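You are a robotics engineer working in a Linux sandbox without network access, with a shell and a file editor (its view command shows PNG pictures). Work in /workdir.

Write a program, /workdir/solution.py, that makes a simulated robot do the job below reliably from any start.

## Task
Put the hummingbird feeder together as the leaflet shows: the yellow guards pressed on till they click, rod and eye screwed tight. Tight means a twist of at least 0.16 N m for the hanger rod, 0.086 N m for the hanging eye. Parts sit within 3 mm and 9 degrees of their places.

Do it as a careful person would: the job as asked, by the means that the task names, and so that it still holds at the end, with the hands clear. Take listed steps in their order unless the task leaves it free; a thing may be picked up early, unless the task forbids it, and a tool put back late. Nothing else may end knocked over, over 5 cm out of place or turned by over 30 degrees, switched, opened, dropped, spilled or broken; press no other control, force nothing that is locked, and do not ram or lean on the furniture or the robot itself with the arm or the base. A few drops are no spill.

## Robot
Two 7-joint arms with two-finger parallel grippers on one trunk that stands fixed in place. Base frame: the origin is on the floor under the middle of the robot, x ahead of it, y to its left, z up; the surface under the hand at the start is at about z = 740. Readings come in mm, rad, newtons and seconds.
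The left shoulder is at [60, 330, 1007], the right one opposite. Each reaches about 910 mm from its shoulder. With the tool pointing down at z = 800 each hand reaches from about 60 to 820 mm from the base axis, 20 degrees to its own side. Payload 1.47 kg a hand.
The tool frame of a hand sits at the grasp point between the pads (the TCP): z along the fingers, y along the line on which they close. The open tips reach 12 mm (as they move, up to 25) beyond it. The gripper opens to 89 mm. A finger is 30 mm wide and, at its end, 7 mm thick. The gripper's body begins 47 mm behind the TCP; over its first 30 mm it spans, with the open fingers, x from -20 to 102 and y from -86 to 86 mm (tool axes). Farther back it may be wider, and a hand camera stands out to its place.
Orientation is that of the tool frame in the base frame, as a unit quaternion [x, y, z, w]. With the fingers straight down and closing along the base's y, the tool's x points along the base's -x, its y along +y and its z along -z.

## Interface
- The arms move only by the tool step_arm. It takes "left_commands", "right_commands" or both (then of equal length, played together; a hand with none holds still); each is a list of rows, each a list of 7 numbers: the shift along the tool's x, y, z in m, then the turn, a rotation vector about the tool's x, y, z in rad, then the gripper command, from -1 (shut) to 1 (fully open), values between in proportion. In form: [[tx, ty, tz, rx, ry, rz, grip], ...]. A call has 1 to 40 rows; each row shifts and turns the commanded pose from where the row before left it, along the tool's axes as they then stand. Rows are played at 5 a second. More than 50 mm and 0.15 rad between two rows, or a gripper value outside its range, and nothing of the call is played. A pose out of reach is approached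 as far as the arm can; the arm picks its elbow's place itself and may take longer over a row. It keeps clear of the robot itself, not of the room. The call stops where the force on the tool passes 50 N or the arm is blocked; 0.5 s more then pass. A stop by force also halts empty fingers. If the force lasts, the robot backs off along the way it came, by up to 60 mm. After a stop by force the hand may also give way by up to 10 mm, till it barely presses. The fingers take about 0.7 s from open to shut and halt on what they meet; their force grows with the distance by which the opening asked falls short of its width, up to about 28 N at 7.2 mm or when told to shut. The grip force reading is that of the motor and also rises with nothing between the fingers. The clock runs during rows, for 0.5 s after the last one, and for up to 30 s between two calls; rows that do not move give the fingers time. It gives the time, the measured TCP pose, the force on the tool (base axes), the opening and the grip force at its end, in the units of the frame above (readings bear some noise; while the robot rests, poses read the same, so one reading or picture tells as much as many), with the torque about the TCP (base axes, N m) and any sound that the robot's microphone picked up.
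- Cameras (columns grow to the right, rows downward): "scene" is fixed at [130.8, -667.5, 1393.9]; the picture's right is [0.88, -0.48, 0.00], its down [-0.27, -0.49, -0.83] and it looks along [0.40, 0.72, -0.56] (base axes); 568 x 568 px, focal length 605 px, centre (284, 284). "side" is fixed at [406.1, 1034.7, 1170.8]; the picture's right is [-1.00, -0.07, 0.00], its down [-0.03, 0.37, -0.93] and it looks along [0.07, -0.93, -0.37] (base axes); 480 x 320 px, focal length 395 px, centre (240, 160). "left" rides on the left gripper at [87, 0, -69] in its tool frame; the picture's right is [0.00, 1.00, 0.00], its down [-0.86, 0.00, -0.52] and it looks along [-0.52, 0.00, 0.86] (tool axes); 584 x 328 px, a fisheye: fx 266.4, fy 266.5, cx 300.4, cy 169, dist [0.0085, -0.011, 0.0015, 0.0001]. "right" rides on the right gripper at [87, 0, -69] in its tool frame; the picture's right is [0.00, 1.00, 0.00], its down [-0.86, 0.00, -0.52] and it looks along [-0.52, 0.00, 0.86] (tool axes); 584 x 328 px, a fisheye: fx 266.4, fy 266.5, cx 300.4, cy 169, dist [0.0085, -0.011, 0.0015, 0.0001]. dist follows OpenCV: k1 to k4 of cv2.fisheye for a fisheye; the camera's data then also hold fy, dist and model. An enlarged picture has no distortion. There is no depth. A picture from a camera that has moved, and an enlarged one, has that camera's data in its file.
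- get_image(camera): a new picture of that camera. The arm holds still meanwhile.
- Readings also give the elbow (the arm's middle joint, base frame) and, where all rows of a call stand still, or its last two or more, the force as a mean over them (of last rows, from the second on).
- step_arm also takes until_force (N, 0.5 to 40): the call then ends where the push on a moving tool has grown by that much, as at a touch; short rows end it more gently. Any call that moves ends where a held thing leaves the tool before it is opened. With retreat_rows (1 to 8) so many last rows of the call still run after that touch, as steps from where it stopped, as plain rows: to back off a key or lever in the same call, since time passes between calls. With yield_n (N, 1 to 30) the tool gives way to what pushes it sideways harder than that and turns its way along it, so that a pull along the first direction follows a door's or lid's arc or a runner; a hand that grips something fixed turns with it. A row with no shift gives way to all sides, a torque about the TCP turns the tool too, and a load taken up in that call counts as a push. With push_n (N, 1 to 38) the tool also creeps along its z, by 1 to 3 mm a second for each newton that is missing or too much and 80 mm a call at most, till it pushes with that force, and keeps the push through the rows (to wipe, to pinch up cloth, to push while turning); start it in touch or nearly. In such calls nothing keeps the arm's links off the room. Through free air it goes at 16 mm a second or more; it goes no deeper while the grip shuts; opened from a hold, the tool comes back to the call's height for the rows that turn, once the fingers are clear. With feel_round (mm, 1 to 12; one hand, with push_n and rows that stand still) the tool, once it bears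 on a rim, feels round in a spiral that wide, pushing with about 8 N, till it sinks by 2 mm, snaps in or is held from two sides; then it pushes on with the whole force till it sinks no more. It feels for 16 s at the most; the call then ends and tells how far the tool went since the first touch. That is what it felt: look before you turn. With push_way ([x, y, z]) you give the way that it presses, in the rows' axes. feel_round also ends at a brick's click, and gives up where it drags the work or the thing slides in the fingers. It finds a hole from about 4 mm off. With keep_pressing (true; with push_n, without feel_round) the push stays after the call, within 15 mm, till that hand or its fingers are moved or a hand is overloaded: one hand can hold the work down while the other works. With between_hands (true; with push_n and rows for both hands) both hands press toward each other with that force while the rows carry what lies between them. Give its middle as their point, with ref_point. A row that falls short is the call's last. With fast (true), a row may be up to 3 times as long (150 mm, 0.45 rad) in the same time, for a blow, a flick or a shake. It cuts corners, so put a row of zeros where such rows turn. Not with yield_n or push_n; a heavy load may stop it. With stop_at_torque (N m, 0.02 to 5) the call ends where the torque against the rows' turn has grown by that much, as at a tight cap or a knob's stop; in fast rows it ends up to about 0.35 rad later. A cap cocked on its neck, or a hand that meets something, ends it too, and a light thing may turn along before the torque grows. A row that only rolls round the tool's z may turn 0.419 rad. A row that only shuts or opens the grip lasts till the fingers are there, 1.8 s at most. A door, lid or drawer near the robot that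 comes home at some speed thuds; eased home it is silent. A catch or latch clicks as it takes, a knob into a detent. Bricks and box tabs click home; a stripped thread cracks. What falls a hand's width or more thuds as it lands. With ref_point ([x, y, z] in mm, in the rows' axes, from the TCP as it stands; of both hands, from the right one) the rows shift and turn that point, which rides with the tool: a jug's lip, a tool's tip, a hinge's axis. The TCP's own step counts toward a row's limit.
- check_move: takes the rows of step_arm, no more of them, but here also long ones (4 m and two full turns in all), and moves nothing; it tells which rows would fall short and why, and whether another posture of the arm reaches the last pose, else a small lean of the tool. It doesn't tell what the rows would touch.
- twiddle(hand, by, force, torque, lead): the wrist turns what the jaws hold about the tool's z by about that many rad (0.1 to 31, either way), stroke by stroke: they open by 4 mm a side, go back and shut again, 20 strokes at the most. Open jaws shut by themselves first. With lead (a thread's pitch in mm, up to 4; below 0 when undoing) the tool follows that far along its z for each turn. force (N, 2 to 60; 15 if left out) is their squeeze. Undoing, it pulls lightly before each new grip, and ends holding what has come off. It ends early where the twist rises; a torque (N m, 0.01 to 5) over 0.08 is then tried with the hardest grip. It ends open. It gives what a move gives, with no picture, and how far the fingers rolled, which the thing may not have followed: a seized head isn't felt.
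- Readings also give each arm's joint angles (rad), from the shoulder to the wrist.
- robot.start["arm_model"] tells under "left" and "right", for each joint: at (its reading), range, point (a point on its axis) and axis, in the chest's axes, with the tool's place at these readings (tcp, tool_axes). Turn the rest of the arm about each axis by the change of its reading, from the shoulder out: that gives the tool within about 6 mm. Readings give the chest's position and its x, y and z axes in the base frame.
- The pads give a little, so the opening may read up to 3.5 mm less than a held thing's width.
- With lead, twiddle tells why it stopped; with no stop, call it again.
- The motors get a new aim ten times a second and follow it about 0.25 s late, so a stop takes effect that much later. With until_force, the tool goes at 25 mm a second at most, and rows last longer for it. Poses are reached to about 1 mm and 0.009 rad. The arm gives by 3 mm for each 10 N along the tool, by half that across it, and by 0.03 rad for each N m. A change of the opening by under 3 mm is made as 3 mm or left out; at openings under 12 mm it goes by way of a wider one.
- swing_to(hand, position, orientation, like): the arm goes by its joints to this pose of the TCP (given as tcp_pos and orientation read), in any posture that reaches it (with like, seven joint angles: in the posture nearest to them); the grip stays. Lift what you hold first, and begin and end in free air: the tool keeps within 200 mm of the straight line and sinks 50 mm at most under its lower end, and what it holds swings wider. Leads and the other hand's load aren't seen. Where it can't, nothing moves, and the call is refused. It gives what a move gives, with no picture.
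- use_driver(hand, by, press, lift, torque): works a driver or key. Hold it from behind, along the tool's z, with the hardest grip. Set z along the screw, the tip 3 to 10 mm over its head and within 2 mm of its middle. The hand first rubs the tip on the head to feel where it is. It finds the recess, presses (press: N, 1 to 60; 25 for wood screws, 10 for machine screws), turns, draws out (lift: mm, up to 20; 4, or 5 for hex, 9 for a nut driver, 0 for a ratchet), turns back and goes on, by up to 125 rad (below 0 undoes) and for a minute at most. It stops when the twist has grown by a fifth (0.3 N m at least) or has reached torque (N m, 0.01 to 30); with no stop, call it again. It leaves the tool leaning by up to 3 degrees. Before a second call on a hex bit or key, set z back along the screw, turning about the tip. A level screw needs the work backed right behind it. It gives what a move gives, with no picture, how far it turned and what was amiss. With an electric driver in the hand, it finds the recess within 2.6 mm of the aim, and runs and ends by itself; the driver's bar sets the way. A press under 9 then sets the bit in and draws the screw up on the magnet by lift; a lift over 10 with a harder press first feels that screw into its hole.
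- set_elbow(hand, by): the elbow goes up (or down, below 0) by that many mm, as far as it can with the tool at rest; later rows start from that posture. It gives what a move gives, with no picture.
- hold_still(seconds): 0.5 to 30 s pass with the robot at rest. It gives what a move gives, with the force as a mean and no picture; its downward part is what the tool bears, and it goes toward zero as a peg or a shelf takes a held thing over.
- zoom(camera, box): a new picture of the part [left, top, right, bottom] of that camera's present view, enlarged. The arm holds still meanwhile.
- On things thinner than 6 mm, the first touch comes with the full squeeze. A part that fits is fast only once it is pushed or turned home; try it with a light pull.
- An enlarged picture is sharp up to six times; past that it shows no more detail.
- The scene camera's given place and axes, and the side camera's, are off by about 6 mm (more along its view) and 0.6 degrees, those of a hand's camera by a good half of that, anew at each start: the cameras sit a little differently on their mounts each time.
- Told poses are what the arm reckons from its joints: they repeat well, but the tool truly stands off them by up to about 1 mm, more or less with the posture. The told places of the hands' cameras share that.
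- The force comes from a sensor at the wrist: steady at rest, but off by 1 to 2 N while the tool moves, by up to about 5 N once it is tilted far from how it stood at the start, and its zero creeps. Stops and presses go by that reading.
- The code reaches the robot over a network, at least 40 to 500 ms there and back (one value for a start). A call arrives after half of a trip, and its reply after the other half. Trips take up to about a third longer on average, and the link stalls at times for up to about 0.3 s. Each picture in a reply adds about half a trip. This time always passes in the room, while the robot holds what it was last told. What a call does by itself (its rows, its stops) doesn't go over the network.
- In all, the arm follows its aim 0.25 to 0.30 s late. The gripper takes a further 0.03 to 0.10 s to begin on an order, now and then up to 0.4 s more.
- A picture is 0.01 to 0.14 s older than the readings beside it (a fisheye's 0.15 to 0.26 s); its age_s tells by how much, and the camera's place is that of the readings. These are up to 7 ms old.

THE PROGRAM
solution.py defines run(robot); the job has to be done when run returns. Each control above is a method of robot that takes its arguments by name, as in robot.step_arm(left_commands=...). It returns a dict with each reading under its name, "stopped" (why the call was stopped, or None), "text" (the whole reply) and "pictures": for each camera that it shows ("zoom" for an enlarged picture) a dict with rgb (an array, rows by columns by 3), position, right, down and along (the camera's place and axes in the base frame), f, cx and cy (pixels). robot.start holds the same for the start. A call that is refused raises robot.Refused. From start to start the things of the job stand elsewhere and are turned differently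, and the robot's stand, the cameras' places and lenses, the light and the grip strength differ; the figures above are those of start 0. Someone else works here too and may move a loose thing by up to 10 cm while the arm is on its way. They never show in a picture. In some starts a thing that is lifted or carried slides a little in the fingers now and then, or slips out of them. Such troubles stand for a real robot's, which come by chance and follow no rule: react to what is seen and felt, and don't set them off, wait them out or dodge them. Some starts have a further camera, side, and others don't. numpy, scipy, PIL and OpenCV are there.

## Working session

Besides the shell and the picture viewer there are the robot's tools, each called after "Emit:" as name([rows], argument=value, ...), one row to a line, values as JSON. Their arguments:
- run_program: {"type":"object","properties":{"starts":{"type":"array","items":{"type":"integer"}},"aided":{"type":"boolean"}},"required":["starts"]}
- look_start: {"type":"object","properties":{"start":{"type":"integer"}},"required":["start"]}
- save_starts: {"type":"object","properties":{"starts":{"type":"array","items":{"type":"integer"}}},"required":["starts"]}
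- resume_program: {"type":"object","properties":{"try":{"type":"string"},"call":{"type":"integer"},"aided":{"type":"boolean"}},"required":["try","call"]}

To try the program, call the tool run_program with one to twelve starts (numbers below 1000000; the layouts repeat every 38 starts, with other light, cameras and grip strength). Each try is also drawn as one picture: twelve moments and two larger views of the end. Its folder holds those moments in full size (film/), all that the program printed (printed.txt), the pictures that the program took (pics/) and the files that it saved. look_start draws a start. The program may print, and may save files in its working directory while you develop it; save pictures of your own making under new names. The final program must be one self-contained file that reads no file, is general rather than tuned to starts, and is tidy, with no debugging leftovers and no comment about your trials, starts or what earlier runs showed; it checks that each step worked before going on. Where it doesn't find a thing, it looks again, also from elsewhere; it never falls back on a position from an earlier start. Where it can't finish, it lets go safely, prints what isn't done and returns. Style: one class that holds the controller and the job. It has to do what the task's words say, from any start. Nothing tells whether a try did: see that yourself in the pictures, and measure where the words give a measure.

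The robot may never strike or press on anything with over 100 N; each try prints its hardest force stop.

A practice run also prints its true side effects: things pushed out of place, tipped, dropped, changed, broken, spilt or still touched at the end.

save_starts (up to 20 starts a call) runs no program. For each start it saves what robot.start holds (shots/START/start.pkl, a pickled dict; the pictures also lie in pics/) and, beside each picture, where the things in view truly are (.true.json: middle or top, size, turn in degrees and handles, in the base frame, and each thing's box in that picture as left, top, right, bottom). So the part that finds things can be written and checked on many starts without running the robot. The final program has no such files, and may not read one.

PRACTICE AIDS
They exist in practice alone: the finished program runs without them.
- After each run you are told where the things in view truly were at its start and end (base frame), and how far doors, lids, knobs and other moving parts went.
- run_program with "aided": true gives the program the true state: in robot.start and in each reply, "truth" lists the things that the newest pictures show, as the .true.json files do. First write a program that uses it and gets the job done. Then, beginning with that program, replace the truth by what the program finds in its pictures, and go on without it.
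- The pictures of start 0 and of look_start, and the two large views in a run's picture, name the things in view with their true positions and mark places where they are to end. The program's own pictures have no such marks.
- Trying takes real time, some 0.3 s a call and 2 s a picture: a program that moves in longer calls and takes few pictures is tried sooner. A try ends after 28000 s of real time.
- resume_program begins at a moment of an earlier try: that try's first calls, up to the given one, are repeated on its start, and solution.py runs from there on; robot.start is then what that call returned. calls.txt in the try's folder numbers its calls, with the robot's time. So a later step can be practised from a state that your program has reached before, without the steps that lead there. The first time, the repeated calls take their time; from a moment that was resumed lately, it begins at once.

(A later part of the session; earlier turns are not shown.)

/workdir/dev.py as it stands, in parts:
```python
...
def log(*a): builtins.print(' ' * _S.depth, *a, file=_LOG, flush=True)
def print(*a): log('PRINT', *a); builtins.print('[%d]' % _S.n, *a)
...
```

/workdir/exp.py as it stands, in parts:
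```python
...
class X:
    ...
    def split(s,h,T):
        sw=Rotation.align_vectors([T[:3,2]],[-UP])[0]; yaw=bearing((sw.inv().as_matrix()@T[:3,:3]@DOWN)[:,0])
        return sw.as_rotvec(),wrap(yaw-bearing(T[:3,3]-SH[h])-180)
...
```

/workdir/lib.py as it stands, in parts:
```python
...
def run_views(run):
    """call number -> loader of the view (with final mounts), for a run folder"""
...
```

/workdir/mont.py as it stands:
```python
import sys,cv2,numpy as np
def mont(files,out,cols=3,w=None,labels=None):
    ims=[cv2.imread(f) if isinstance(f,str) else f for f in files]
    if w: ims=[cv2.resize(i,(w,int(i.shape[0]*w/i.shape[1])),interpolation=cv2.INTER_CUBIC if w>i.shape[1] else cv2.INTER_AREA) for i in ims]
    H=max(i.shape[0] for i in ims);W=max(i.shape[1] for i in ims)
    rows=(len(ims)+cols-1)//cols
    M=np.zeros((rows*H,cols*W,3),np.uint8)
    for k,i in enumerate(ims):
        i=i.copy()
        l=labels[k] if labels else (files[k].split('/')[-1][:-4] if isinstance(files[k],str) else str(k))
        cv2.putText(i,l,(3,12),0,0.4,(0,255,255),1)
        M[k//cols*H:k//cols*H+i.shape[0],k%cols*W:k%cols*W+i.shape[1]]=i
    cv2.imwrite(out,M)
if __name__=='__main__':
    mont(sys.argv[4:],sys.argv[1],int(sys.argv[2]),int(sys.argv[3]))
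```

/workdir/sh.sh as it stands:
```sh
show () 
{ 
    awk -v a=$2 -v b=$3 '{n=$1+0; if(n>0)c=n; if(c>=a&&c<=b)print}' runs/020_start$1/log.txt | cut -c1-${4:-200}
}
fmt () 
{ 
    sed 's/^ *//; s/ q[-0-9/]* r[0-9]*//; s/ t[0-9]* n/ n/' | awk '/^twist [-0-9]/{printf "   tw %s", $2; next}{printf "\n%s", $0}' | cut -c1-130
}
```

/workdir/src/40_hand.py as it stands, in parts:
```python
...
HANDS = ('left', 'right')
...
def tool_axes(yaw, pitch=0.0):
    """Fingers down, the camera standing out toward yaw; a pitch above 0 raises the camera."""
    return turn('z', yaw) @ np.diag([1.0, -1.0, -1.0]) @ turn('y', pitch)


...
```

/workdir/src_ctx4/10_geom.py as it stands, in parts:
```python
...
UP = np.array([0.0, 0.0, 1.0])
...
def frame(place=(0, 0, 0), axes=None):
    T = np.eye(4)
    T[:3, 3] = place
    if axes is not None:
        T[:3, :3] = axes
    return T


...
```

```bash
cd /workdir && grep -h -B1 -A1 "feel_round" runs/020_start*/log.txt | sed 's/ q[-0-9/]* r[0-9]*//' | cut -c1-330 | head -90; grep -c feel_round runs/020_start*/log.txt
```

```text
  358 R t506 n8 {'until_force': 4.0} [519.5 -31.7  88.5] e [ 0.3  0.2 12.2] y46 F [ 0.  -0.5 -0.2] Mz 0.02 w 16.8 stopped in row 4 (right hand): the force on the tool changed by as much as was asked
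  359 R t524 n3 {'push_n': 8, 'feel_round': 4} [519.3 -30.7  80.1] e [ 0.1  1.2 -8.4] y46 F [ 0.2 -0.7  7.2] Mz 0.0 w 16.8 the right tool went since the first touch: [-0.8, 0.5, -0.3]
 360 R t526 n1  [519.  -30.9  80.1] e [-0.3 -0.2  0. ] y45 F [ 0.1 -0.4 -0.2] Mz 0.01 w 28.9 
--
  445 L t645 n11 {'until_force': 4.0} [508.9  62.9  82.2] e [-0.1  0.2 15.4] y-53 F [ 0.2 -0.1 -0.1] Mz 0.0 w 15.2 stopped in row 6 (left hand): the force on the tool changed by as much as was asked
  446 L t663 n3 {'push_n': 8, 'feel_round': 4} [510.   65.8  66.6] e [  1.    3.1 -15.6] y-53 F [-1.2  0.5  7.5] Mz -0.15 w 15.2 the left tool went since the first touch: [0.8, 3.2, -1.5]
 447 L t665 n1  [510.   64.5  67.6] e [ 0.  -1.3  1. ] y-54 F [ 0.4 -0.6  0.4] Mz 0.0 w 26.4 
--
  552 R t807 n6 {'until_force': 4.0} [552.9  -8.2 191.4] e [-0.2  0.7  6.7] y135 F [ 0.3 -0.8 -0.1] Mz 0.03 w 6.0 stopped in row 5 (right hand): the force on the tool changed by as much as was asked
  553 R t824 n3 {'push_n': 8, 'feel_round': 4} [553.1  -7.6 190.6] e [-0.   1.3 -0.8] y135 F [-0.2 -0.6  7.1] Mz 0.03 w 6.0 the right tool went since the first touch: [0.2, 0.2, -1.1]
  554 R t826 n3  [552.7  -9.2 195.4] e [-0.4 -1.6 -5.3] y135 F [ 0.3 -0.6 -1. ] Mz 0.03 w 6.0 
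--
  561 L t835 n11 {'until_force': 4.0} [541.9 166.3  82.4] e [-0.1 -0.2 18.5] y-135 F [ 0.4 -0.7  1.5] Mz 0.0 w 15.2 stopped in row 5 (left hand): the force on the tool changed by as much as was asked
  562 L t841 n3 {'push_n': 8, 'feel_round': 4} [539.7 167.9  67.1] e [ -2.3   1.4 -15.3] y-135 F [0.4 0.3 6.4] Mz 0.0 w 14.7 the left tool went since the first touch: [-3.3, 0.5, -14.6] stopped in row 3 (left hand): it sank and bears again, or is held from two sides
 563 L t842 n1  [540.3 169.1  66.1] e [ 0.6  1.2 -1. ] y-135 F [-0.  -1.   1.1] Mz -0.01 w 26.5 
--
  163 L t260 n11 {'until_force': 8.0} [572.7  -0.8  87.9] e [ 0.2  0.  21.9] y-45 F [0.  0.7 0.1] Mz 0.01 w 28.1 stopped in row 5 (left hand): the force on the tool changed by as much as was asked
  164 L t265 n3 {'push_n': 8, 'feel_round': 4} [571.6   1.2  68.2] e [ -0.9   2.  -19.7] y-45 F [-1.1  1.1  3.8] Mz -0.01 w 28.1 the left tool went since the first touch: [-1.4, 2.2, -19.9] stopped in row 3 (left hand): it sank and bears again, or is held from two sides
 165 L t266 n1  [571.6   1.2  68.2] e [0. 0. 0.] y-45 F [ 0.5  0.3 -0.1] Mz 0.0 w 40.6 
--
  222 R t347 n14 {'until_force': 4.0} [538.4 -29.6  86. ] e [-0.3  0.2 20.3] y45 F [-0.4  0.   0.1] Mz 0.0 w 34.7 stopped in row 6 (right hand): the force on the tool changed by as much as was asked
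  223 R t366 n3 {'push_n': 8, 'feel_round': 4} [538.1 -30.1  65.7] e [ -0.6  -0.3 -20.3] y45 F [-0.  -0.3  7.3] Mz 0.05 w 34.7 the right tool went since the first touch: [-0.2, -0.6, -1.5]
 224 R t368 n1  [538.  -30.   65.7] e [-0.1  0.1  0. ] y45 F [-0.2 -0.   0. ] Mz 0.0 w 46.0 
--
  702 R t1120 n20 {'until_force': 4.0} [572.9  22.1 212.9] e [ 0.1  0.5 34.5] y37 F [-0.5  0.3  0.2] Mz -0.01 w 49.5 stopped in row 6 (right hand): the force on the tool changed by as much as was asked
  703 R t1123 n3 {'push_n': 8, 'feel_round': 4} [572.9  21.7 203.7] e [ 0.1  0.1 -9.2] y37 F [-1.6 -0.3  4.9] Mz 0.0 w 49.5 the right tool went since the first touch: [-0.4, -0.6, -9.4] stopped in row 3 (right hand): it sank and bears again, or is held from two sides
  704 R t1124 n4  [573.1  21.9 224.4] e [0.2 0.2 0.3] y38 F [0.  0.1 0.1] Mz -0.01 w 49.5 
--
  536 L t924 n3 {'until_force': 8.0} [474.8 102.5  67.8] e [ 1.7 -1.7  4.2] y-46 F [0.1 0.4 0.6] Mz 0.01 w 14.8 stopped in row 3 (left hand): the force on the tool changed by as much as was asked
  537 L t941 n3 {'push_n': 8, 'feel_round': 4} [471.2 101.2  65.7] e [-1.9 -3.  -2.1] y-46 F [-0.9  0.9  7.9] Mz 0.02 w 15.1 the left tool went since the first touch: [-3.2, -1.6, -2.0]
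 538 L t944 n1  [472.1  99.6  67.1] e [ 0.9 -1.6  1.4] y-46 F [0.1 0.1 0.2] Mz 0.01 w 26.3 
--
  228 R t344 n10 {'until_force': 8.0} [579.1  35.7  67.2] e [1.3 1.1 4.6] y45 F [-2.  -0.6  4.3] Mz -0.01 w 34.7 
  229 R t361 n3 {'push_n': 8, 'feel_round': 4} [579.2  36.5  64.7] e [1.4 1.9 2.1] y45 F [-1.2 -0.2  7.8] Mz 0.02 w 34.7 the right tool went since the first touch: [0.1, 0.6, -2.1]
 230 R t363 n1  [578.9  36.2  65. ] e [-0.3 -0.3  0.3] y44 F [-0.6  0.6 -0.2] Mz -0.01 w 46.0 
--
  286 R t439 n8 {'until_force': 4.0} [516.2 -38.7  87. ] e [ 0.5  0.7 12.2] y33 F [-0.2  1.1  0.4] Mz -0.02 w 16.8 stopped in row 4 (right hand): the force on the tool changed by as much as was asked
  287 R t443 n3 {'push_n': 8, 'feel_round': 4} [516.5 -37.3  78.8] e [ 0.8  2.1 -8.2] y33 F [-1.1 -0.3  6. ] Mz -0.01 w 16.8 the right tool went since the first touch: [0.0, 1.1, -7.9] stopped in row 3 (right hand): it sank and bears again, or is held from two sides
 288 R t444 n1  [516.5 -37.3  78.7] e [ 0.   0.  -0.1] y33 F [-0.8  0.6  0.4] Mz -0.01 w 28.8 
--
  540 L t816 n11 {'until_force': 4.0} [485.7  54.5  83.7] e [-0.2  0.6 20.1] y-43 F [0.2 0.3 0.7] Mz 0.01 w 15.2 stopped in row 4 (left hand): the force on the tool changed by as much as was asked
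  541 L t820 n3 {'push_n': 8, 'feel_round': 4} [486.1  54.7  68.9] e [  0.2   0.8 -14.8] y-43 F [0.  0.5 3.9] Mz -0.01 w 15.2 the left tool went since the first touch: [-0.2, 0.8, -14.8] stopped in row 3 (left hand): it sank and bears again, or is held from two sides
  542 L t821 n4  [486.4  54.6  90.4] e [ 0.3 -0.1  0.1] y-43 F [0.6 0.3 0. ] Mz 0.01 w 15.2 
--
  549 L t828 n11 {'until_force': 4.0} [485.1  56.2  84. ] e [ 0.7  0.2 19.7] y-43 F [0.8 0.2 0.2] Mz 0.0 w 14.7 stopped in row 3 (left hand): the force on the tool changed by as much as was asked
  550 L t847 n3 {'push_n': 8, 'feel_round': 4} [484.8  60.3  67.8] e [  0.4   4.3 -16.2] y-43 F [-0.4  0.3  7.7] Mz -0.13 w 15.2 the left tool went since the first touch: [-0.1, 4.1, -1.1]
 551 L t848 n1  [484.7  59.9  68.4] e [-0.1 -0.4  0.6] y-43 F [0.6 0.2 0.3] Mz 0.0 w 26.5 
--
  188 L t271 n12 {'until_force': 8.0} [525.2 -34.9  88.3] e [ 0.3 -0.8 23.1] y-46 F [0.  0.3 0.4] Mz 0.01 w 28.1 stopped in row 4 (left hand): the force on the tool changed by as much as was asked
  189 L t275 n3 {'push_n': 8, 'feel_round': 4} [522.6 -33.9  68.3] e [ -2.3   0.2 -20. ] y-46 F [-1.1  0.9  3.7] Mz 0.01 w 28.1 the left tool went since the first touch: [-2.3, 0.8, -20.0] stopped in row 3 (left hand): it sank and bears again, or is held from two sides
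 190 L t276 n1  [522.6 -33.9  68.2] e [ 0.   0.  -0.1] y-45 F [-0.1 -0.1 -0.2] Mz 0.01 w 40.3 
--
  837 R t1187 n6 {'until_force': 4.0} [559.   -1.3 231.2] e [-0.2 -0.1  7.6] y152 F [-0.6  0.4  1.1] Mz -0.02 w 4.1 stopped in row 5 (right hand): the force on the tool changed by as much as was asked
  838 R t1204 n3 {'push_n': 8, 'feel_round': 4} [558.7  -1.  231.1] e [-0.5  0.2 -0.1] y152 F [-0.7 -0.1  8.2] Mz -0.02 w 4.1 the right tool went since the first touch: [-0.4, 0.2, -0.1]
  839 R t1205 n3  [557.5  -0.7 236. ] e [-1.2  0.3 -5.1] y152 F [-0.9  0.1  0.2] Mz -0.01 w 4.1 
--
  847 R t1214 n6 {'until_force': 4.0} [558.2  -0.7 231.3] e [-0.1  0.5  9.5] y152 F [-0.7 -0.2  0.3] Mz -0.01 w 4.1 stopped in row 4 (right hand): the force on the tool changed by as much as was asked
  848 R t1231 n3 {'push_n': 8, 'feel_round': 4} [558.8  -0.3 231.2] e [ 0.5  0.9 -0.1] y152 F [-0.9 -0.1  8.3] Mz -0.01 w 4.1 the right tool went since the first touch: [0.2, 0.4, -0.2]
  849 R t1232 n3  [558.4  -0.3 235.3] e [-0.4  0.  -5.9] y153 F [-0.5  0.3  0.4] Mz -0.01 w 4.1 
--
  310 R t462 n8 {'until_force': 4.0} [ 452.1 -108.1   87.3] e [0.8 0.1 9.3] y45 F [-0.2 -0.3  0.6] Mz 0.01 w 16.8 stopped in row 5 (right hand): the force on the tool changed by as much as was asked
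  311 R t468 n3 {'push_n': 8, 'feel_round': 4} [ 447.8 -107.1   79.3] e [-3.5  1.1 -8. ] y45 F [-0.2 -0.5  7.1] Mz 0.01 w 16.8 the right tool went since the first touch: [-5.1, 0.5, -7.9] stopped in row 3 (right hand): it sank and bears again, or is held from two sides
 312 R t469 n1  [ 447.8 -107.1   79.3] e [0. 0. 0.] y45 F [0.4 0.3 0.6] Mz 0.01 w 29.2 
--
  553 L t800 n11 {'until_force': 4.0} [ 423.4 -129.    83. ] e [ 1.   0.4 18.6] y-139 F [0.7 0.2 0.3] Mz 0.01 w 15.1 stopped in row 4 (left hand): the force on the tool changed by as much as was asked
  554 L t818 n3 {'push_n': 8, 'feel_round': 4} [ 429.4 -126.1   79.9] e [ 7.   3.3 -3.1] y-139 F [-0.4 -0.4  7.3] Mz 0.02 w 15.1 the left tool went since the first touch: [6.2, 4.2, -2.9]
  555 L t819 n3  [ 429.8 -122.    82.5] e [ 0.4  4.1 -8.1] y-139 F [ 0.7  0.2 -0.5] Mz 0.0 w 15.1 
--
  565 L t832 n11 {'until_force': 4.0} [ 422.4 -132.3   79.9] e [ 0.9 -0.  15.9] y-142 F [ 0.9 -0.1 -0.2] Mz 0.01 w 14.8 stopped in row 5 (left hand): the force on the tool changed by as much as was asked
  566 L t847 n3 {'push_n': 8, 'feel_round': 4} [ 425.5 -134.6   74.3] e [ 4.  -2.3 -5.6] y-142 F [-0.7 -0.5  7.3] Mz 0.01 w 14.8 the left tool went since the first touch: [3.3, -1.4, -5.3] stopped in row 3 (left hand): it sank and bears again, or is held from two sides
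  567 L t849 n4  [ 425.9 -135.1   90.8] e [ 0.4 -0.5 -0. ] y-140 F [ 0.7  0.3 -0.8] Mz 0.01 w 14.8 
--
  640 R t965 n6 {'until_force': 4.0} [486.6 -83.2 187.8] e [-1.  -0.2  4.3] y129 F [-0.4 -0.4  0.1] Mz 0.0 w 6.0 stopped in row 5 (right hand): the force on the tool changed by as much as was asked
  641 R t982 n3 {'push_n': 8, 'feel_round': 4} [487.5 -82.1 187.3] e [-0.1  0.9 -0.5] y129 F [ 0.1 -0.4  7.4] Mz -0.01 w 6.0 the right tool went since the first touch: [0.5, 0.8, -0.5]
 642 R t983 n2  [487.6 -82.  187.2] e [0.1 0.1 3.4] y130 F [-0.2  1.  12.2] Mz 0.01 w 6.0 
--
  803 L t1139 n13 {'until_force': 8.0} [546.5   1.8 203.4] e [ 0.7  0.1 24.5] y-34 F [-0.6  0.6  0.1] Mz 0.01 w 48.8 stopped in row 5 (left hand): the force on the tool changed by as much as was asked
  804 L t1156 n3 {'push_n': 8, 'feel_round': 4} [546.3   1.1 203.1] e [ 0.5 -0.6 -0.3] y-34 F [-0.9  1.1  7.4] Mz 0.02 w 48.8 the left tool went since the first touch: [-0.1, -0.4, -0.1]
  805 L t1158 n4  [546.    1.2 217.8] e [-0.3  0.1 -6.1] y-33 F [-0.4  0.5 -0.4] Mz 0.02 w 48.8 
--
  815 L t1168 n20 {'until_force': 4.0} [546.7   1.8 212.6] e [ 0.2  0.6 34.4] y-34 F [-1.   0.8 -0.2] Mz 0.02 w 48.8 stopped in row 6 (left hand): the force on the tool changed by as much as was asked
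  816 L t1173 n3 {'push_n': 8, 'feel_round': 4} [546.6   1.7 179. ] e [  0.1   0.5 -33.6] y-34 F [-1.6  1.1  2.7] Mz 0.03 w 48.8 the left tool went since the first touch: [-0.5, 0.3, -33.5] stopped in row 3 (left hand): it sank and bears again, or is held from two sides
 817 L t1174 n1  [546.6   1.7 179. ] e [0. 0. 0.] y-34 F [-0.4  0.6 -0.2] Mz 0.02 w 62.0 
--
  863 L t1235 n6 {'until_force': 4.0} [545.7   2.2 232.5] e [-0.7  0.2 12.4] y56 F [-0.2  0.1  0.4] Mz 0.03 w 4.0 stopped in row 4 (left hand): the force on the tool changed by as much as was asked
  864 L t1252 n3 {'push_n': 8, 'feel_round': 4} [546.    2.2 232.4] e [-0.4  0.2 -0.1] y56 F [-0.4  0.7  7.5] Mz 0.04 w 4.0 the left tool went since the first touch: [0.4, 0.0, -0.1]
  865 L t1254 n3  [545.8   2.5 236.7] e [-0.2  0.3 -5.7] y56 F [-0.4  0.5 -0.5] Mz 0.03 w 4.0 
--
  177 R t275 n14 {'until_force': 4.0} [514.  -25.6  86.1] e [-0.1  0.5 21. ] y46 F [-0.3 -0.3 -0.4] Mz -0.01 w 34.9 stopped in row 5 (right hand): the force on the tool changed by as much as was asked
  178 R t281 n3 {'push_n': 8, 'feel_round': 4} [511.5 -27.8  66.6] e [ -2.6  -1.7 -19.5] y46 F [-0.8 -0.3  5.2] Mz -0.01 w 34.9 the right tool went since the first touch: [-3.3, -2.8, -19.6] stopped in row 3 (right hand): it sank and bears again, or is held from two sides
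runs/020_start0/log.txt:3
runs/020_start1/log.txt:1
runs/020_start12/log.txt:3
runs/020_start20/log.txt:0
runs/020_start23/log.txt:1
runs/020_start25/log.txt:4
runs/020_start32/log.txt:3
runs/020_start34/log.txt:4
runs/020_start36/log.txt:3
runs/020_start5/log.txt:0
runs/020_start6/log.txt:6
runs/020_start9/log.txt:0
```

```bash
cd /workdir && . ./sh.sh && show 32 815 900 175 | sed 's/ q[-0-9/]* r[0-9]*//' | grep -v "fit feeder" | head -90; ls runs/020_start32/f08*load* runs/020_start36/f08*load* runs/020_start6/f07*load*
```

```text
  815 R t1162 n13  [ 630.7 -220.   116.7] e [ 0.   0.4 -0.1] y28 F [-0.8 -0.1  0.2] Mz -0.02 w 19.7 
  > scan right
  817 fit eye [ 630.65 -219.99    0.11] d [-0.02  0.44 -0.  ] yaw 29.3 (+0.9) lean 0.0 share 0.95 
  818 R t1164 n5  [ 631.1 -220.    72.9] e [ 0.4 -0.  -0.3] y29 F [-0.7 -0.2  0.1] Mz -0.03 w 19.7 
  819 R t1166 n6 {'until_force': 5.0} [ 630.5 -220.    46.4] e [-0.2 -0.  -0.4] y29 F [-0.6 -0.3  0.7] Mz -0.02 w 19.7 
  820 R t1167 n1  [ 630.6 -220.    46.5] e [-0.1 -0.  -0.3] y29 F [-0.9 -0.1  0.4] Mz -0.02 w 4.1 
  821 fit load [ 631.4  -220.38   31.86] d [ 0.75 -0.41 -0.  ] yaw 29.6 (+0.3) lean 0.0 share 0.90 
  822 R t1168 n3  [ 630.3 -219.9   67.1] e [-0.4  0.1  0.3] y29 F [-0.8  0.1  0. ] Mz -0.02 w 4.1 
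 > put_on right .
  823 R t1174 n23  [571.8  -7.9 244.4] e [-0.6  0.  -0.7] y152 F [-0.7  0.2  0.2] Mz -0.02 w 4.1 
  824 fit load [571.8   -6.79 233.14] d [0.08 0.15 3.38] yaw 152.6 (+0.1) lean 0.4 share 0.88 basin [557.0, -1.0] y19.0 t0 z[ 0. 68.] | cover [557.0, -1.0] y-152.0 t0 z[36. 60
  826 R t1175 n2  [558.6  -1.9 244.9] e [ 0.4 -0.5 -0.2] y152 F [-0.8  0.  -0.1] Mz -0.02 w 4.1 
  827 R t1176 n4  [558.1  -1.3 232.3] e [-0.1  0.1 -0.4] y152 F [-0.7 -0.3  0. ] Mz -0.02 w 4.1 
  828 R t1178 n6 {'until_force': 4.0} [558.   -1.1 231.4] e [-0.2  0.3  9.7] y152 F [-1.   0.   0.8] Mz -0.01 w 4.1 stopped in row 3 (right hand): the force o
  829 R t1179 n3  [558.   -1.5 241.6] e [-0.2 -0.1  0.2] y152 F [-0.8  0.   0.1] Mz -0.02 w 4.1 
  830 R t1180 n4  [571.1  -8.9 241.7] e [-0.4 -0.5  0.1] y152 F [-0.8 -0.   0.2] Mz -0.01 w 4.1 
  831 fit load [571.18  -7.56 228.66] d [ 0.12  0.25 -1.78] yaw 152.5 (+0.0) lean 2.9 share 0.96 basin [557.0, -1.0] y19.0 t0 z[ 0. 68.] | cover [557.0, -1.0] y-152.0 t0 z[36.
  833 R t1182 n2  [558.5  -2.4 241.5] e [-0.2 -0.7 -0.1] y152 F [-0.8  0.2  0.2] Mz -0.02 w 4.1 
  834 R t1183 n3  [558.4  -2.1 234.4] e [-0.3 -0.4 -0. ] y152 F [-0.8  0.1  0.2] Mz -0.01 w 4.1 
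  835 R t1184 n2  [558.4  -2.1 234.3] e [-0.5 -0.6 -0.2] y152 F [-0.8  0.   0.4] Mz -0.02 w 4.1 
  836 R t1185 n2  [558.9  -1.5 234.4] e [-0.3 -0.3 -0.2] y152 F [-0.7  0.   0.4] Mz -0.02 w 4.1 
  837 R t1187 n6 {'until_force': 4.0} [559.   -1.3 231.2] e [-0.2 -0.1  7.6] y152 F [-0.6  0.4  1.1] Mz -0.02 w 4.1 stopped in row 5 (right hand): the force o
  838 R t1204 n3 {'push_n': 8, 'feel_round': 4} [558.7  -1.  231.1] e [-0.5  0.2 -0.1] y152 F [-0.7 -0.1  8.2] Mz -0.02 w 4.1 the right tool went since the fi
  839 R t1205 n3  [557.5  -0.7 236. ] e [-1.2  0.3 -5.1] y152 F [-0.9  0.1  0.2] Mz -0.01 w 4.1 
  840 R t1207 n3  [557.6  -0.7 236. ] e [-1.1  0.3 -5.1] y152 F [-0.7 -0.1  0.3] Mz -0.01 w 4.1 
  841 R t1208 n4  [558.6  -1.  240.6] e [-0.1  0.  -0.5] y152 F [-0.9 -0.1  0.4] Mz -0.02 w 4.1 
  842 R t1210 n4  [571.8  -8.8 242.5] e [-0.1 -0.  -0.1] y152 F [-0.7 -0.3  0.5] Mz -0.02 w 4.1 
  843 fit load [571.32  -7.4  231.21] d [ 0.02 -0.15  1.71] yaw 152.3 (+0.0) lean 2.6 share 0.95 cover [557.0, -1.0] y-152.0 t0 z[36. 60.] | moat [557.0, -1.0] y169.0 t0 z[151
  845 R t1211 n2  [558.4  -1.5 241.8] e [ 0.1 -0.3 -0.8] y152 F [-1.   0.3  0.2] Mz -0.02 w 4.1 
  846 R t1212 n3  [558.1  -1.1 232.7] e [-0.2  0.1 -0.1] y152 F [-0.7  0.   0.2] Mz -0.01 w 4.1 
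  847 R t1214 n6 {'until_force': 4.0} [558.2  -0.7 231.3] e [-0.1  0.5  9.5] y152 F [-0.7 -0.2  0.3] Mz -0.01 w 4.1 stopped in row 4 (right hand): the force o
  848 R t1231 n3 {'push_n': 8, 'feel_round': 4} [558.8  -0.3 231.2] e [ 0.5  0.9 -0.1] y152 F [-0.9 -0.1  8.3] Mz -0.01 w 4.1 the right tool went since the fi
  849 R t1232 n3  [558.4  -0.3 235.3] e [-0.4  0.  -5.9] y153 F [-0.5  0.3  0.4] Mz -0.01 w 4.1 
  850 R t1233 n3  [558.5  -0.3 235.5] e [-0.3  0.  -5.7] y153 F [-0.7  0.3  0.3] Mz -0.02 w 4.1 
  851 R t1235 n4  [558.6  -0.7 241.2] e [-0.2 -0.4  0. ] y153 F [-0.8  0.   0.3] Mz -0.01 w 4.1 
 PRINT Setback: the eye does not go over its peg.
 > recover
  > let_go
   852 R t1236 n4  [558.7  -0.6 281.1] e [-0.1 -0.3 -0.1] y153 F [-0.7  0.3  0.4] Mz -0.02 w 4.1 
   > set_down plan(right eye cost 6.3 yaw 153 pitch 0 h-1 -> [ 563. -276.   43.] yaw 6 pitch 0)
    853 R t1241 n19  [ 562.5 -275.8   58.4] e [-0.3  0.1  0.2] y6 F [-0.8  0.2  0.5] Mz -0.02 w 4.1 
    854 R t1242 n4 {'until_force': 4.0} [ 562.9 -276.4   46.4] e [ 0.1 -0.5  3.2] y6 F [-0.7  0.2  0.9] Mz -0.01 w 4.1 stopped in row 4 (right hand): the force o
    855 R t1244 n1  [ 562.8 -276.5   46.3] e [ 0.  -0.6 -0.1] y6 F [-0.7  0.2  0.6] Mz -0.01 w 20.0 
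    856 R t1246 n7  [ 562.4 -276.1  143.3] e [-0.4 -0.2  0.1] y6 F [-0.8  0.1  0.9] Mz -0.01 w 20.0 
    857 identify ['eye'] True -> eye [ 562.93 -276.4     0.11] yaw 6 lean 0 q 0.50 
  > look_at_feeder left 110
   858 R t1248 n7  [ 379.9 -440.3  250.5] e [-0.1 -0.3  0.5] y0 F [-0.9  0.2  0.5] Mz -0.02 w 20.0 
   859 L t1251 n12  [449.2  60.7 230.6] e [-0.2 -0.2 -0.7] y0 F [-0.1 -0.2 -0.6] Mz -0.01 w 0.0 
  > survey
   861 L t1264 n1  [449.2  60.9 230.6] e [-0.2  0.  -0.7] y0 F [-0.4  0.2 -0.6] Mz 0.0 w 88.7 
   862 L t1266 n8  [521.5 231.9 230.4] e [ 0.4  1.  -0.9] y0 F [-0.1  0.4 -0.4] Mz 0.0 w 88.7 
   > scan left
   864 R t1268 n1  [ 380.4 -440.2  250.6] e [ 0.4 -0.2  0.6] y0 F [-0.6  0.2  0.7] Mz -0.01 w 88.7 
   865 L t1270 n7  [380.3 440.4 249.9] e [ 0.3  0.4 -0.1] y0 F [-0.2  0.2 -0.2] Mz 0.0 w 88.7 
   866 R t1272 n9  [ 521.9 -229.8  232.4] e [-0.2  0.2 -0.1] y0 F [-0.5  0.4  1. ] Mz -0.01 w 88.7 
   > scan right
 > pick plan(right eye cost 3.2 yaw 6 pitch 0 h0 -> [557.   1. 222.] yaw 148 pitch -0)
  868 R t1274 n1  [ 521.9 -229.9  232.4] e [-0.2  0.1 -0.1] y0 F [-0.9  0.   0.9] Mz -0.02 w 20.3 
  869 R t1276 n8  [ 562.3 -277.   116.3] e [-0.6 -0.6 -0.5] y6 F [-0.6 -0.1  0.5] Mz -0.01 w 20.3 
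  > scan right
   871 identify ['eye'] False -> eye [ 439.53 -211.04   11.62] yaw 166 lean 90 q 0.07 
  872 fit eye [ 562.63 -276.91    0.11] d [-0.29 -0.5   0.  ] yaw 5.9 (+0.2) lean 0.0 share 0.94 
  873 R t1278 n5  [ 562.6 -277.1   73.3] e [-0.  -0.2  0.1] y6 F [-0.6  0.3  0.8] Mz -0.01 w 20.3 
  874 R t1280 n6 {'until_force': 5.0} [ 562.3 -277.4   46.6] e [-0.3 -0.5 -0.2] y6 F [-0.4  0.2  1.1] Mz -0.01 w 20.3 
  875 R t1281 n1  [ 562.3 -277.4   46.7] e [-0.3 -0.5 -0.1] y6 F [-0.5  0.2  1.1] Mz -0.01 w 4.1 
  876 fit load [ 563.23 -277.25   31.61] d [0.55 0.11 0.  ] yaw 6.0 (+0.1) lean 0.0 share 0.94 
  877 R t1283 n3  [ 562.  -276.9   66.5] e [-0.6  0.  -0.3] y6 F [-0.6 -0.1  0.9] Mz -0.02 w 4.1 
 > put_on right .
  878 R t1289 n26  [570.3  -7.9 244.3] e [-0.5 -0.  -1. ] y148 F [-0.4 -0.   0.6] Mz -0.03 w 4.1 
  879 fit load [570.09  -6.44 232.66] d [0.65 1.04 3.45] yaw 148.2 (+0.2) lean 0.2 share 0.91 cover [558.0, -1.0] y-152.0 t0 z[36. 60.] | moat [558.0, -1.0] y168.0 t0 z[151. 1
  881 R t1290 n2  [558.4  -1.5 244. ] e [-0.4  0.1 -1.3] y148 F [-0.6 -0.1  0.6] Mz -0.02 w 4.1 
  882 R t1292 n4  [558.3  -1.2 231.4] e [-0.5  0.4 -1.4] y148 F [-0.5  0.2  0.9] Mz -0.01 w 4.1 
  883 R t1293 n3  [558.3  -1.2 231.4] e [-0.5  0.4 -1.4] y148 F [-0.7  0.2  0.9] Mz -0.02 w 4.1 
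  884 R t1294 n4  [559.3  -1.6 232.6] e [ 0.5 -0.  -0.2] y148 F [-0.3 -0.3  0.8] Mz -0.02 w 4.1 
  885 R t1295 n2  [558.9  -2.4 233.5] e [ 0.4 -0.8  0.5] y148 F [-0.5 -0.5  0.6] Mz -0.01 w 4.1 
  886 R t1296 n2  [558.5  -1.3 232.3] e [ 0.1 -0.3 -0.2] y148 F [-0.3  0.1  0.6] Mz -0.02 w 4.1 
  887 R t1298 n6 {'until_force': 4.0} [558.3  -1.2 231.3] e [-0.1 -0.2  9.8] y148 F [-0.7 -0.2  1.2] Mz -0.01 w 4.1 stopped in row 4 (right hand): the force o
  888 R t1299 n3  [558.7  -1.4 242. ] e [ 0.3 -0.4  0.7] y148 F [-0.5  0.1  0.4] Mz -0.02 w 4.1 
  889 R t1300 n4  [571.6 -10.2 241.8] e [ 0.1 -0.6 -0.1] y148 F [-0.3  0.   0.8] Mz -0.02 w 4.1 
  890 fit load [571.49  -8.6  226.21] d [ 0.06  0.08 -3.96] yaw 148.0 (+0.0) lean 5.6 share 0.94 cover [558.0, -1.0] y-152.0 t0 z[36. 60.] | moat [558.0, -1.0] y168.0 t0 z[151
  892 R t1302 n2  [560.6  -3.2 242.4] e [ 0.4 -0.8  0.5] y148 F [-0.8  0.   0.5] Mz -0.02 w 4.1 
  893 R t1303 n3  [560.1  -2.6 236.6] e [-0.1 -0.2 -0. ] y148 F [-0.5  0.   0.7] Mz -0.02 w 4.1 
  894 R t1305 n6 {'until_force': 4.0} [560.3  -2.8 226.4] e [ 0.1 -0.4  0.8] y148 F [-0.1  0.   1.5] Mz -0.01 w 4.1 
 895 R t1306 n2  [560.5  -2.5 226.3] e [ 0.3 -0.1  4.2] y148 F [-1.8 -1.1  7.1] Mz -0.01 w 4.1 
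 896 R t1315 n30 {'stop_at_torque': 0.06} [559.3   3.  226.4] e [-0.8  0.6  4.9] y-92 F [-2.6 -0.4  7. ] Mz -0.01 w 4.1 
 897 R t1316 n1  [559.5   2.6 226.6] e [-0.6  0.2  2.1] y-92 F [-1.9  1.1  3.3] Mz -0.02 w 4.1 
 > screw_down right eye@[559.  -0. 176.]
  898 R t1317 n1  [560.3   1.7 225.7] e [ 0.2 -0.7  1.2] y-92 F [-0.7  0.2  1.4] Mz -0.01 w 38.0 
  899 R t1319 n8  [560.5   1.7 225.9] e [ 0.4 -0.7  1.4] y88 F [-0.6  0.2  0.8] Mz 0.0 w 38.0 
  900 R t1321 n4  [559.   -0.5 227.9] e [ 0.2 -0.5  1.5] y88 F [-0.3  0.2  1.1] Mz -0.02 w 38.0 
runs/020_start32/f0821_load.jpg
runs/020_start32/f0824_load.jpg
runs/020_start32/f0831_load.jpg
runs/020_start32/f0843_load.jpg
runs/020_start32/f0876_load.jpg
runs/020_start32/f0879_load.jpg
runs/020_start32/f0890_load.jpg
runs/020_start36/f0809_load.jpg
runs/020_start36/f0843_load.jpg
runs/020_start36/f0846_load.jpg
runs/020_start36/f0855_load.jpg
runs/020_start36/f0869_load.jpg
runs/020_start6/f0717_load.jpg
runs/020_start6/f0720_load.jpg
runs/020_start6/f0730_load.jpg
runs/020_start6/f0774_load.jpg
runs/020_start6/f0777_load.jpg
runs/020_start6/f0784_load.jpg
```

```bash
cd /workdir && d=runs/020_start32; python3 mont.py v/a.png 4 450 $d/f0821_load.jpg $d/f0824_load.jpg $d/f0831_load.jpg $d/f0843_load.jpg $d/f0876_load.jpg $d/f0879_load.jpg $d/f0890_load.jpg runs/020_start36/f0869_load.jpg
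```

```text
(no output)
```

View /workdir/v/a.png

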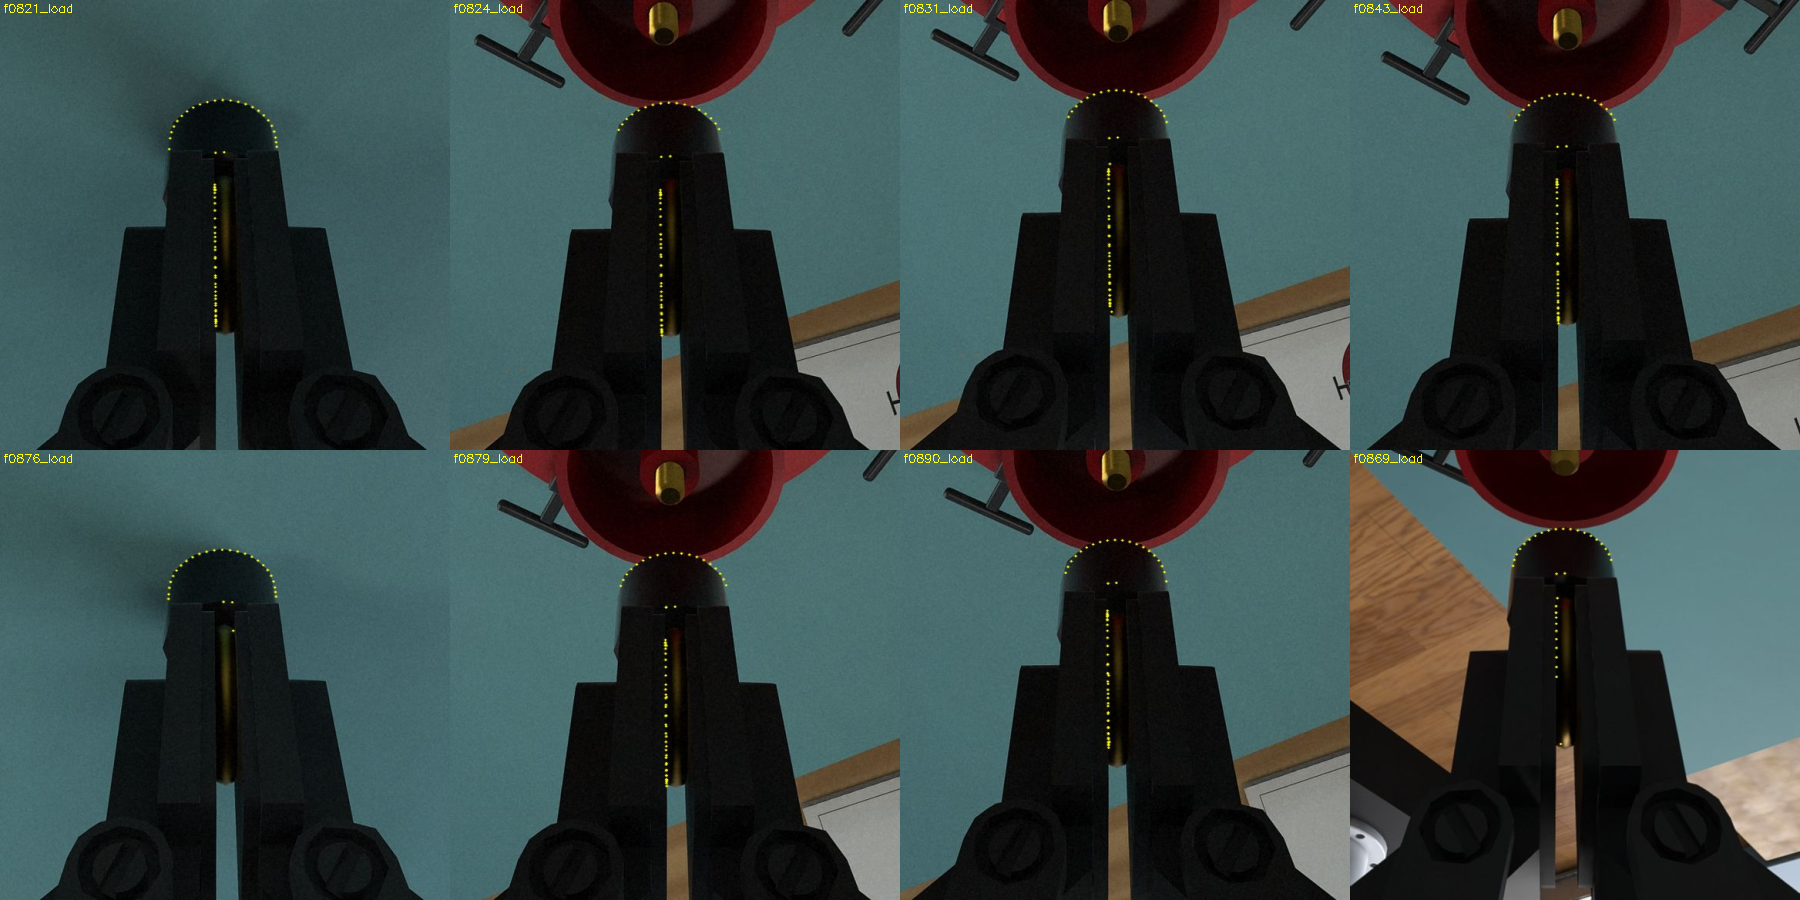

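```bash
cd /workdir && cat lib.py; ls runs/020_start32/pics | awk -F_ '$1>=815 && $1<=835'; sed -n '815,835p' runs/020_start32/calls.txt | cut -c1-200
```

```text
import glob,pickle
for f in sorted(glob.glob('/workdir/src/*.py')): exec(compile(open(f).read(),f,'exec'))
def draw(view,solids,T,gap=.8,col=(0,255,255),im=None,scale=1):
    if im is None: im=cv2.resize(view.rgb[:,:,::-1].copy(),None,fx=scale,fy=scale,interpolation=cv2.INTER_CUBIC)
    back=np.linalg.inv(T)
    p,t=visible_edges(solids,carry(back,view.T[:3,3]),gap,placed(view.screens,back))
    for u in project(view,carry(T,p)):
        u=(u+.5)*scale-.5
        if np.all(np.abs(u)<5000): cv2.circle(im,(int(round(u[0]*16)),int(round(u[1]*16))),14,col,-1,cv2.LINE_AA,4)
    return im
from mont import mont
import json,os,re
def run_views(run):
    """call number -> loader of the view (with final mounts), for a run folder"""
    d='/workdir/runs/'+run; st=pickle.load(open(sorted(glob.glob(d+'/state*.pkl'))[-1],'rb'))[1]
    calls=[int(l.split()[0]) for l in open(d+'/calls.txt') if l.split()[-1] in('zoom','get_image')]
    files=sorted((f for f in glob.glob(d+'/pics/*.json') if not os.path.basename(f).startswith('000') and '.true' not in f),key=lambda f:int(os.path.basename(f).split('_')[0]))
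    hands={};h=None
    for l in open(d+'/log.txt'):
        m=re.match(r' *(\d+) ([LR]) t',l)
        if m: hands[int(m[1])]='left' if m[2]=='L' else 'right'
    files=dict(zip(calls[::-1],files[::-1]))
    def get(n,hand=None):
        f=files[n]; p=json.load(open(f)); p['rgb']=cv2.imread(f[:-4]+'png')[:,:,::-1].copy(); p['position']=np.array(p['position'])
        hand=hand or hands[max(k for k in hands if k<n)]
        return make_view(p,st['floor'][hand],st['mount'][hand])
    return get
831_right.json
831_right.png
832_zoom.json
832_zoom.png
815 1162.0 s step_arm
816 1162.1 s get_image
817 1162.3 s zoom
818 1164.0 s step_arm
819 1165.8 s step_arm
820 1166.9 s step_arm
821 1167.0 s zoom
822 1168.3 s step_arm
823 1173.5 s step_arm
824 1173.6 s zoom
825 1173.9 s zoom
826 1175.1 s step_arm
827 1176.5 s step_arm
828 1177.8 s step_arm
829 1179.0 s step_arm
830 1180.5 s step_arm
831 1180.6 s zoom
832 1180.8 s zoom
833 1182.0 s step_arm
834 1183.3 s step_arm
835 1184.3 s step_arm
```

```bash
cd /workdir && cat > /tmp/t.py <<'E'
from lib import *
np.set_printoptions(precision=2,suppress=True)
g=run_views('020_start32')
for n,tcp,yaw in ((821,[630.6,-220,46.5],29),(824,[571.8,-7.9,244.4],152),(825,[571.8,-7.9,244.4],152),(831,[571.1,-8.9,241.7],152),(876,[562.3,-277.4,46.7],6),(879,[570.3,-7.9,244.3],148)):
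    v=g(n); print(n, tool_axes(yaw).T@(v.told[:3,3]-tcp), (tool_axes(yaw).T@v.told[:3,:3])[:,2], v.f, v.centre, v.rgb.shape)
E
PYTHONPATH=$PYTHONPATH:/workdir python3 /tmp/t.py; grep -n "^ *82[0-5] " runs/020_start32/log.txt | cut -c1-250
```

```text
821 [ 87.78   0.06 -68.56] [-0.52  0.    0.86] 939.0 [265.3  75.5] (584, 584, 3)
824 [ 85.81   0.13 -68.46] [-0.52  0.    0.86] 936.9 [259.1  78.8] (584, 584, 3)
825 [ 85.81   0.13 -68.56] [-0.52  0.    0.86] 858.9 [266.8 348.7] (584, 584, 3)
831 [ 85.51   0.63 -68.76] [-0.51  0.    0.86] 909.8 [257.4  63.8] (584, 584, 3)
876 [ 87.88  -0.01 -68.26] [-0.52 -0.    0.86] 939.0 [265.7  79.2] (584, 584, 3)
879 [ 85.96   1.12 -68.36] [-0.52 -0.    0.85] 936.1 [266.2  83.3] (584, 584, 3)
958:  820 R t1167 n1  [ 630.6 -220.    46.5] e [-0.1 -0.  -0.3] y29 q-1/14/-11 r3442 F [-0.9 -0.1  0.4] Mz -0.02 w 4.1 
959:  821 fit load [ 631.4  -220.38   31.86] d [ 0.75 -0.41 -0.  ] yaw 29.6 (+0.3) lean 0.0 share 0.90 
960:  822 R t1168 n3  [ 630.3 -219.9   67.1] e [-0.4  0.1  0.3] y29 q-2/15/-12 r3447 F [-0.8  0.1  0. ] Mz -0.02 w 4.1 
962:  823 R t1174 n23  [571.8  -7.9 244.4] e [-0.6  0.  -0.7] y152 q5/38/-109 r3460 F [-0.7  0.2  0.2] Mz -0.02 w 4.1 
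963:  824 fit load [571.8   -6.79 233.14] d [0.08 0.15 3.38] yaw 152.6 (+0.1) lean 0.4 share 0.88 basin [557.0, -1.0] y19.0 t0 z[ 0. 68.] | cover [557.0, -1.0] y-152.0 t0 z[36. 60.] | moat [557.0, -1.0] y169.0 t0 z[151. 175.]
964:  825 fit feeder [558.18  -0.29  -0.  ] d [-0.86 -0.25 -0.  ] yaw 32.3 (+0.0) lean 0.0 share 0.71 basin [557.0, -1.0] y19.0 t0 z[ 0. 68.] | cover [557.0, -1.0] y-152.0 t0 z[36. 60.] | moat [557.0, -1.0] y169.0 t0 z[151. 175.]
```

```bash
cd /workdir && cat > /tmp/t.py <<'E'
from lib import *
import sys
np.set_printoptions(precision=2,suppress=True,linewidth=200)
for s in (32,0,34):
    d=f'runs/020_start{s}'
    st=pickle.load(open(sorted(glob.glob(d+'/state*.pkl'))[-1],'rb'))[1]
    calls=[int(l.split()[0]) for l in open(d+'/calls.txt') if l.split()[-1] in('zoom','get_image')]
    files=sorted((f for f in glob.glob(d+'/pics/*.json') if not os.path.basename(f).startswith('000') and '.true' not in f),key=lambda f:int(os.path.basename(f).split('_')[0]))
    files=dict(zip(calls[::-1],files[::-1]))
    P={}
    for l in open(d+'/log.txt'):
        m=re.match(r' *(\d+) ([LR]) t\d+ n(\d+) .*?\[([-0-9. ]+)\] e .*? y(\S+)',l)
        if m: P[int(m[1])]=('left' if m[2]=='L' else 'right',np.array(m[4].split(),float),float(m[5]),int(m[3]))
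    rows=[]
    for n,f in sorted(files.items()):
        if n-1 not in P or n<130: continue
        h,p,y,k=P[n-1]; j=json.load(open(f))
        axes=np.array([j['right'],j['down'],j['along']]).T
        told=frame(np.array(j['position'])-UP*st['floor'][h],Rotation.from_matrix(axes).as_matrix())
        T=told@np.linalg.inv(st['lens'][h])
        rows.append((n,h,p,y,k,T[:3,3]-p))
    print(s, st['lens']['left'][:3,3], st['lens']['right'][:3,3])
    for h in HANDS:
        D=np.array([r[5] for r in rows if r[1]==h]); print(h,len(D),D.mean(0),D.std(0),np.abs(D).max(0))
    if s==32:
        for r in rows[-32:]: print(*r)
print(j)
E
PYTHONPATH=$PYTHONPATH:/workdir python3 /tmp/t.py
```

```text
32 [ 86.8    0.86 -68.9 ] [ 85.3   0.  -68.4]
left 46 [ 0.49  1.36 -0.22] [0.63 0.56 0.17] [1.42 2.14 0.7 ]
right 83 [1.62 0.59 0.12] [1.05 0.72 0.28] [2.78 2.04 1.06]
813 right [ 637.2 -226.8  127.3] -34.0 7 [ 2.53 -0.42 -0.54]
816 right [ 630.7 -220.   116.7] 28.0 13 [2.22 0.95 0.18]
821 right [ 630.6 -220.    46.5] 29.0 1 [ 2.53  0.89 -0.05]
824 right [571.8  -7.9 244.4] 152.0 23 [-0.15  0.75  0.09]
831 right [571.1  -8.9 241.7] 152.0 4 [0.01 0.98 0.05]
843 right [571.8  -8.8 242.5] 152.0 4 [0.01 0.85 0.03]
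857 right [ 562.4 -276.1  143.3] 6.0 7 [ 2.74  0.8  -0.15]
860 left [449.2  60.7 230.6] 0.0 12 [ 0.18  2.14 -0.32]
863 left [521.5 231.9 230.4] 0.0 8 [-0.12  1.46 -0.52]
867 right [ 521.9 -229.8  232.4] 0.0 9 [2.01 0.1  0.71]
870 right [ 562.3 -277.   116.3] 6.0 8 [2.34 0.36 0.29]
876 right [ 562.3 -277.4   46.7] 6.0 1 [ 2.52  0.38 -0.1 ]
879 right [570.3  -7.9 244.3] 148.0 26 [0.06 1.03 0.16]
890 right [571.6 -10.2 241.8] 148.0 4 [-0.1   1.14  0.05]
903 right [559.2  -0.8 226.8] 88.0 4 [ 1.05  1.65 -0.  ]
914 right [558.8   0.3 226.8] 89.0 4 [1.19 1.65 0.26]
925 right [560.5   1.  226.9] 89.0 4 [1.25 1.58 0.25]
936 right [560.9   2.1 227.4] 89.0 4 [0.98 1.67 0.18]
949 right [561.5   5.2 225.9] 89.0 4 [1.   1.72 0.31]
960 right [561.1   6.2 227. ] 89.0 4 [ 1.35  1.68 -0.02]
971 right [562.3   6.1 227.2] 89.0 4 [ 1.41  1.82 -0.05]
980 right [561.9   6.9 227.7] 89.0 4 [1.07 2.04 0.  ]
992 right [562.7   8.7 226.7] 89.0 4 [ 1.06  1.49 -0.29]
1004 right [563.4  11.  226.3] 64.0 4 [ 1.79  1.49 -0.02]
1029 left [458.9  69.8 231.5] 0.0 4 [ 0.06  1.98 -0.27]
1032 left [566.3  96.  136.6] 90.0 18 [-0.78  0.7  -0.19]
1035 left [565.2  94.6 136.6] 91.0 4 [-0.55  0.61 -0.11]
1042 left [565.   94.2 137.3] 91.0 7 [-0.48  0.76 -0.07]
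1047 left [653.1   9.  137.6] 1.0 4 [ 0.06  2.06 -0.23]
1050 left [480.4   7.9 136.8] -179.0 33 [ 0.6  -0.46  0.13]
1056 right [569.  -77.7 137.2] -89.0 14 [ 1.25 -1.16 -0.09]
1068 left [568.3   8.1 225.5] 25.0 4 [ 0.04  1.5  -0.2 ]
0 [ 86.1  -0.4 -68.9] [ 86.93  -1.47 -68.33]
left 49 [ 1.17 -0.76 -0.09] [0.32 0.44 0.2 ] [1.67 1.48 0.63]
right 45 [ 0.25 -1.7   0.12] [0.68 1.2  0.16] [1.4  3.03 0.5 ]
34 [ 86.     0.46 -68.8 ] [ 85.7  -0.5 -68.4]
left 36 [1.09 0.5  0.04] [0.35 0.57 0.19] [1.71 1.53 0.48]
right 97 [ 1.57 -0.67  0.17] [0.61 0.71 0.21] [2.54 2.08 0.76]
{'position': [465.4, 1.9, 1040.8], 'right': [0.7929, 0.6093, -0.0047], 'down': [0.5228, -0.6764, 0.5188], 'along': [0.3129, -0.4138, -0.8549], 'f': 730.6, 'cx': 277.6, 'cy': 263.5, 'age_s': 0.162}
```

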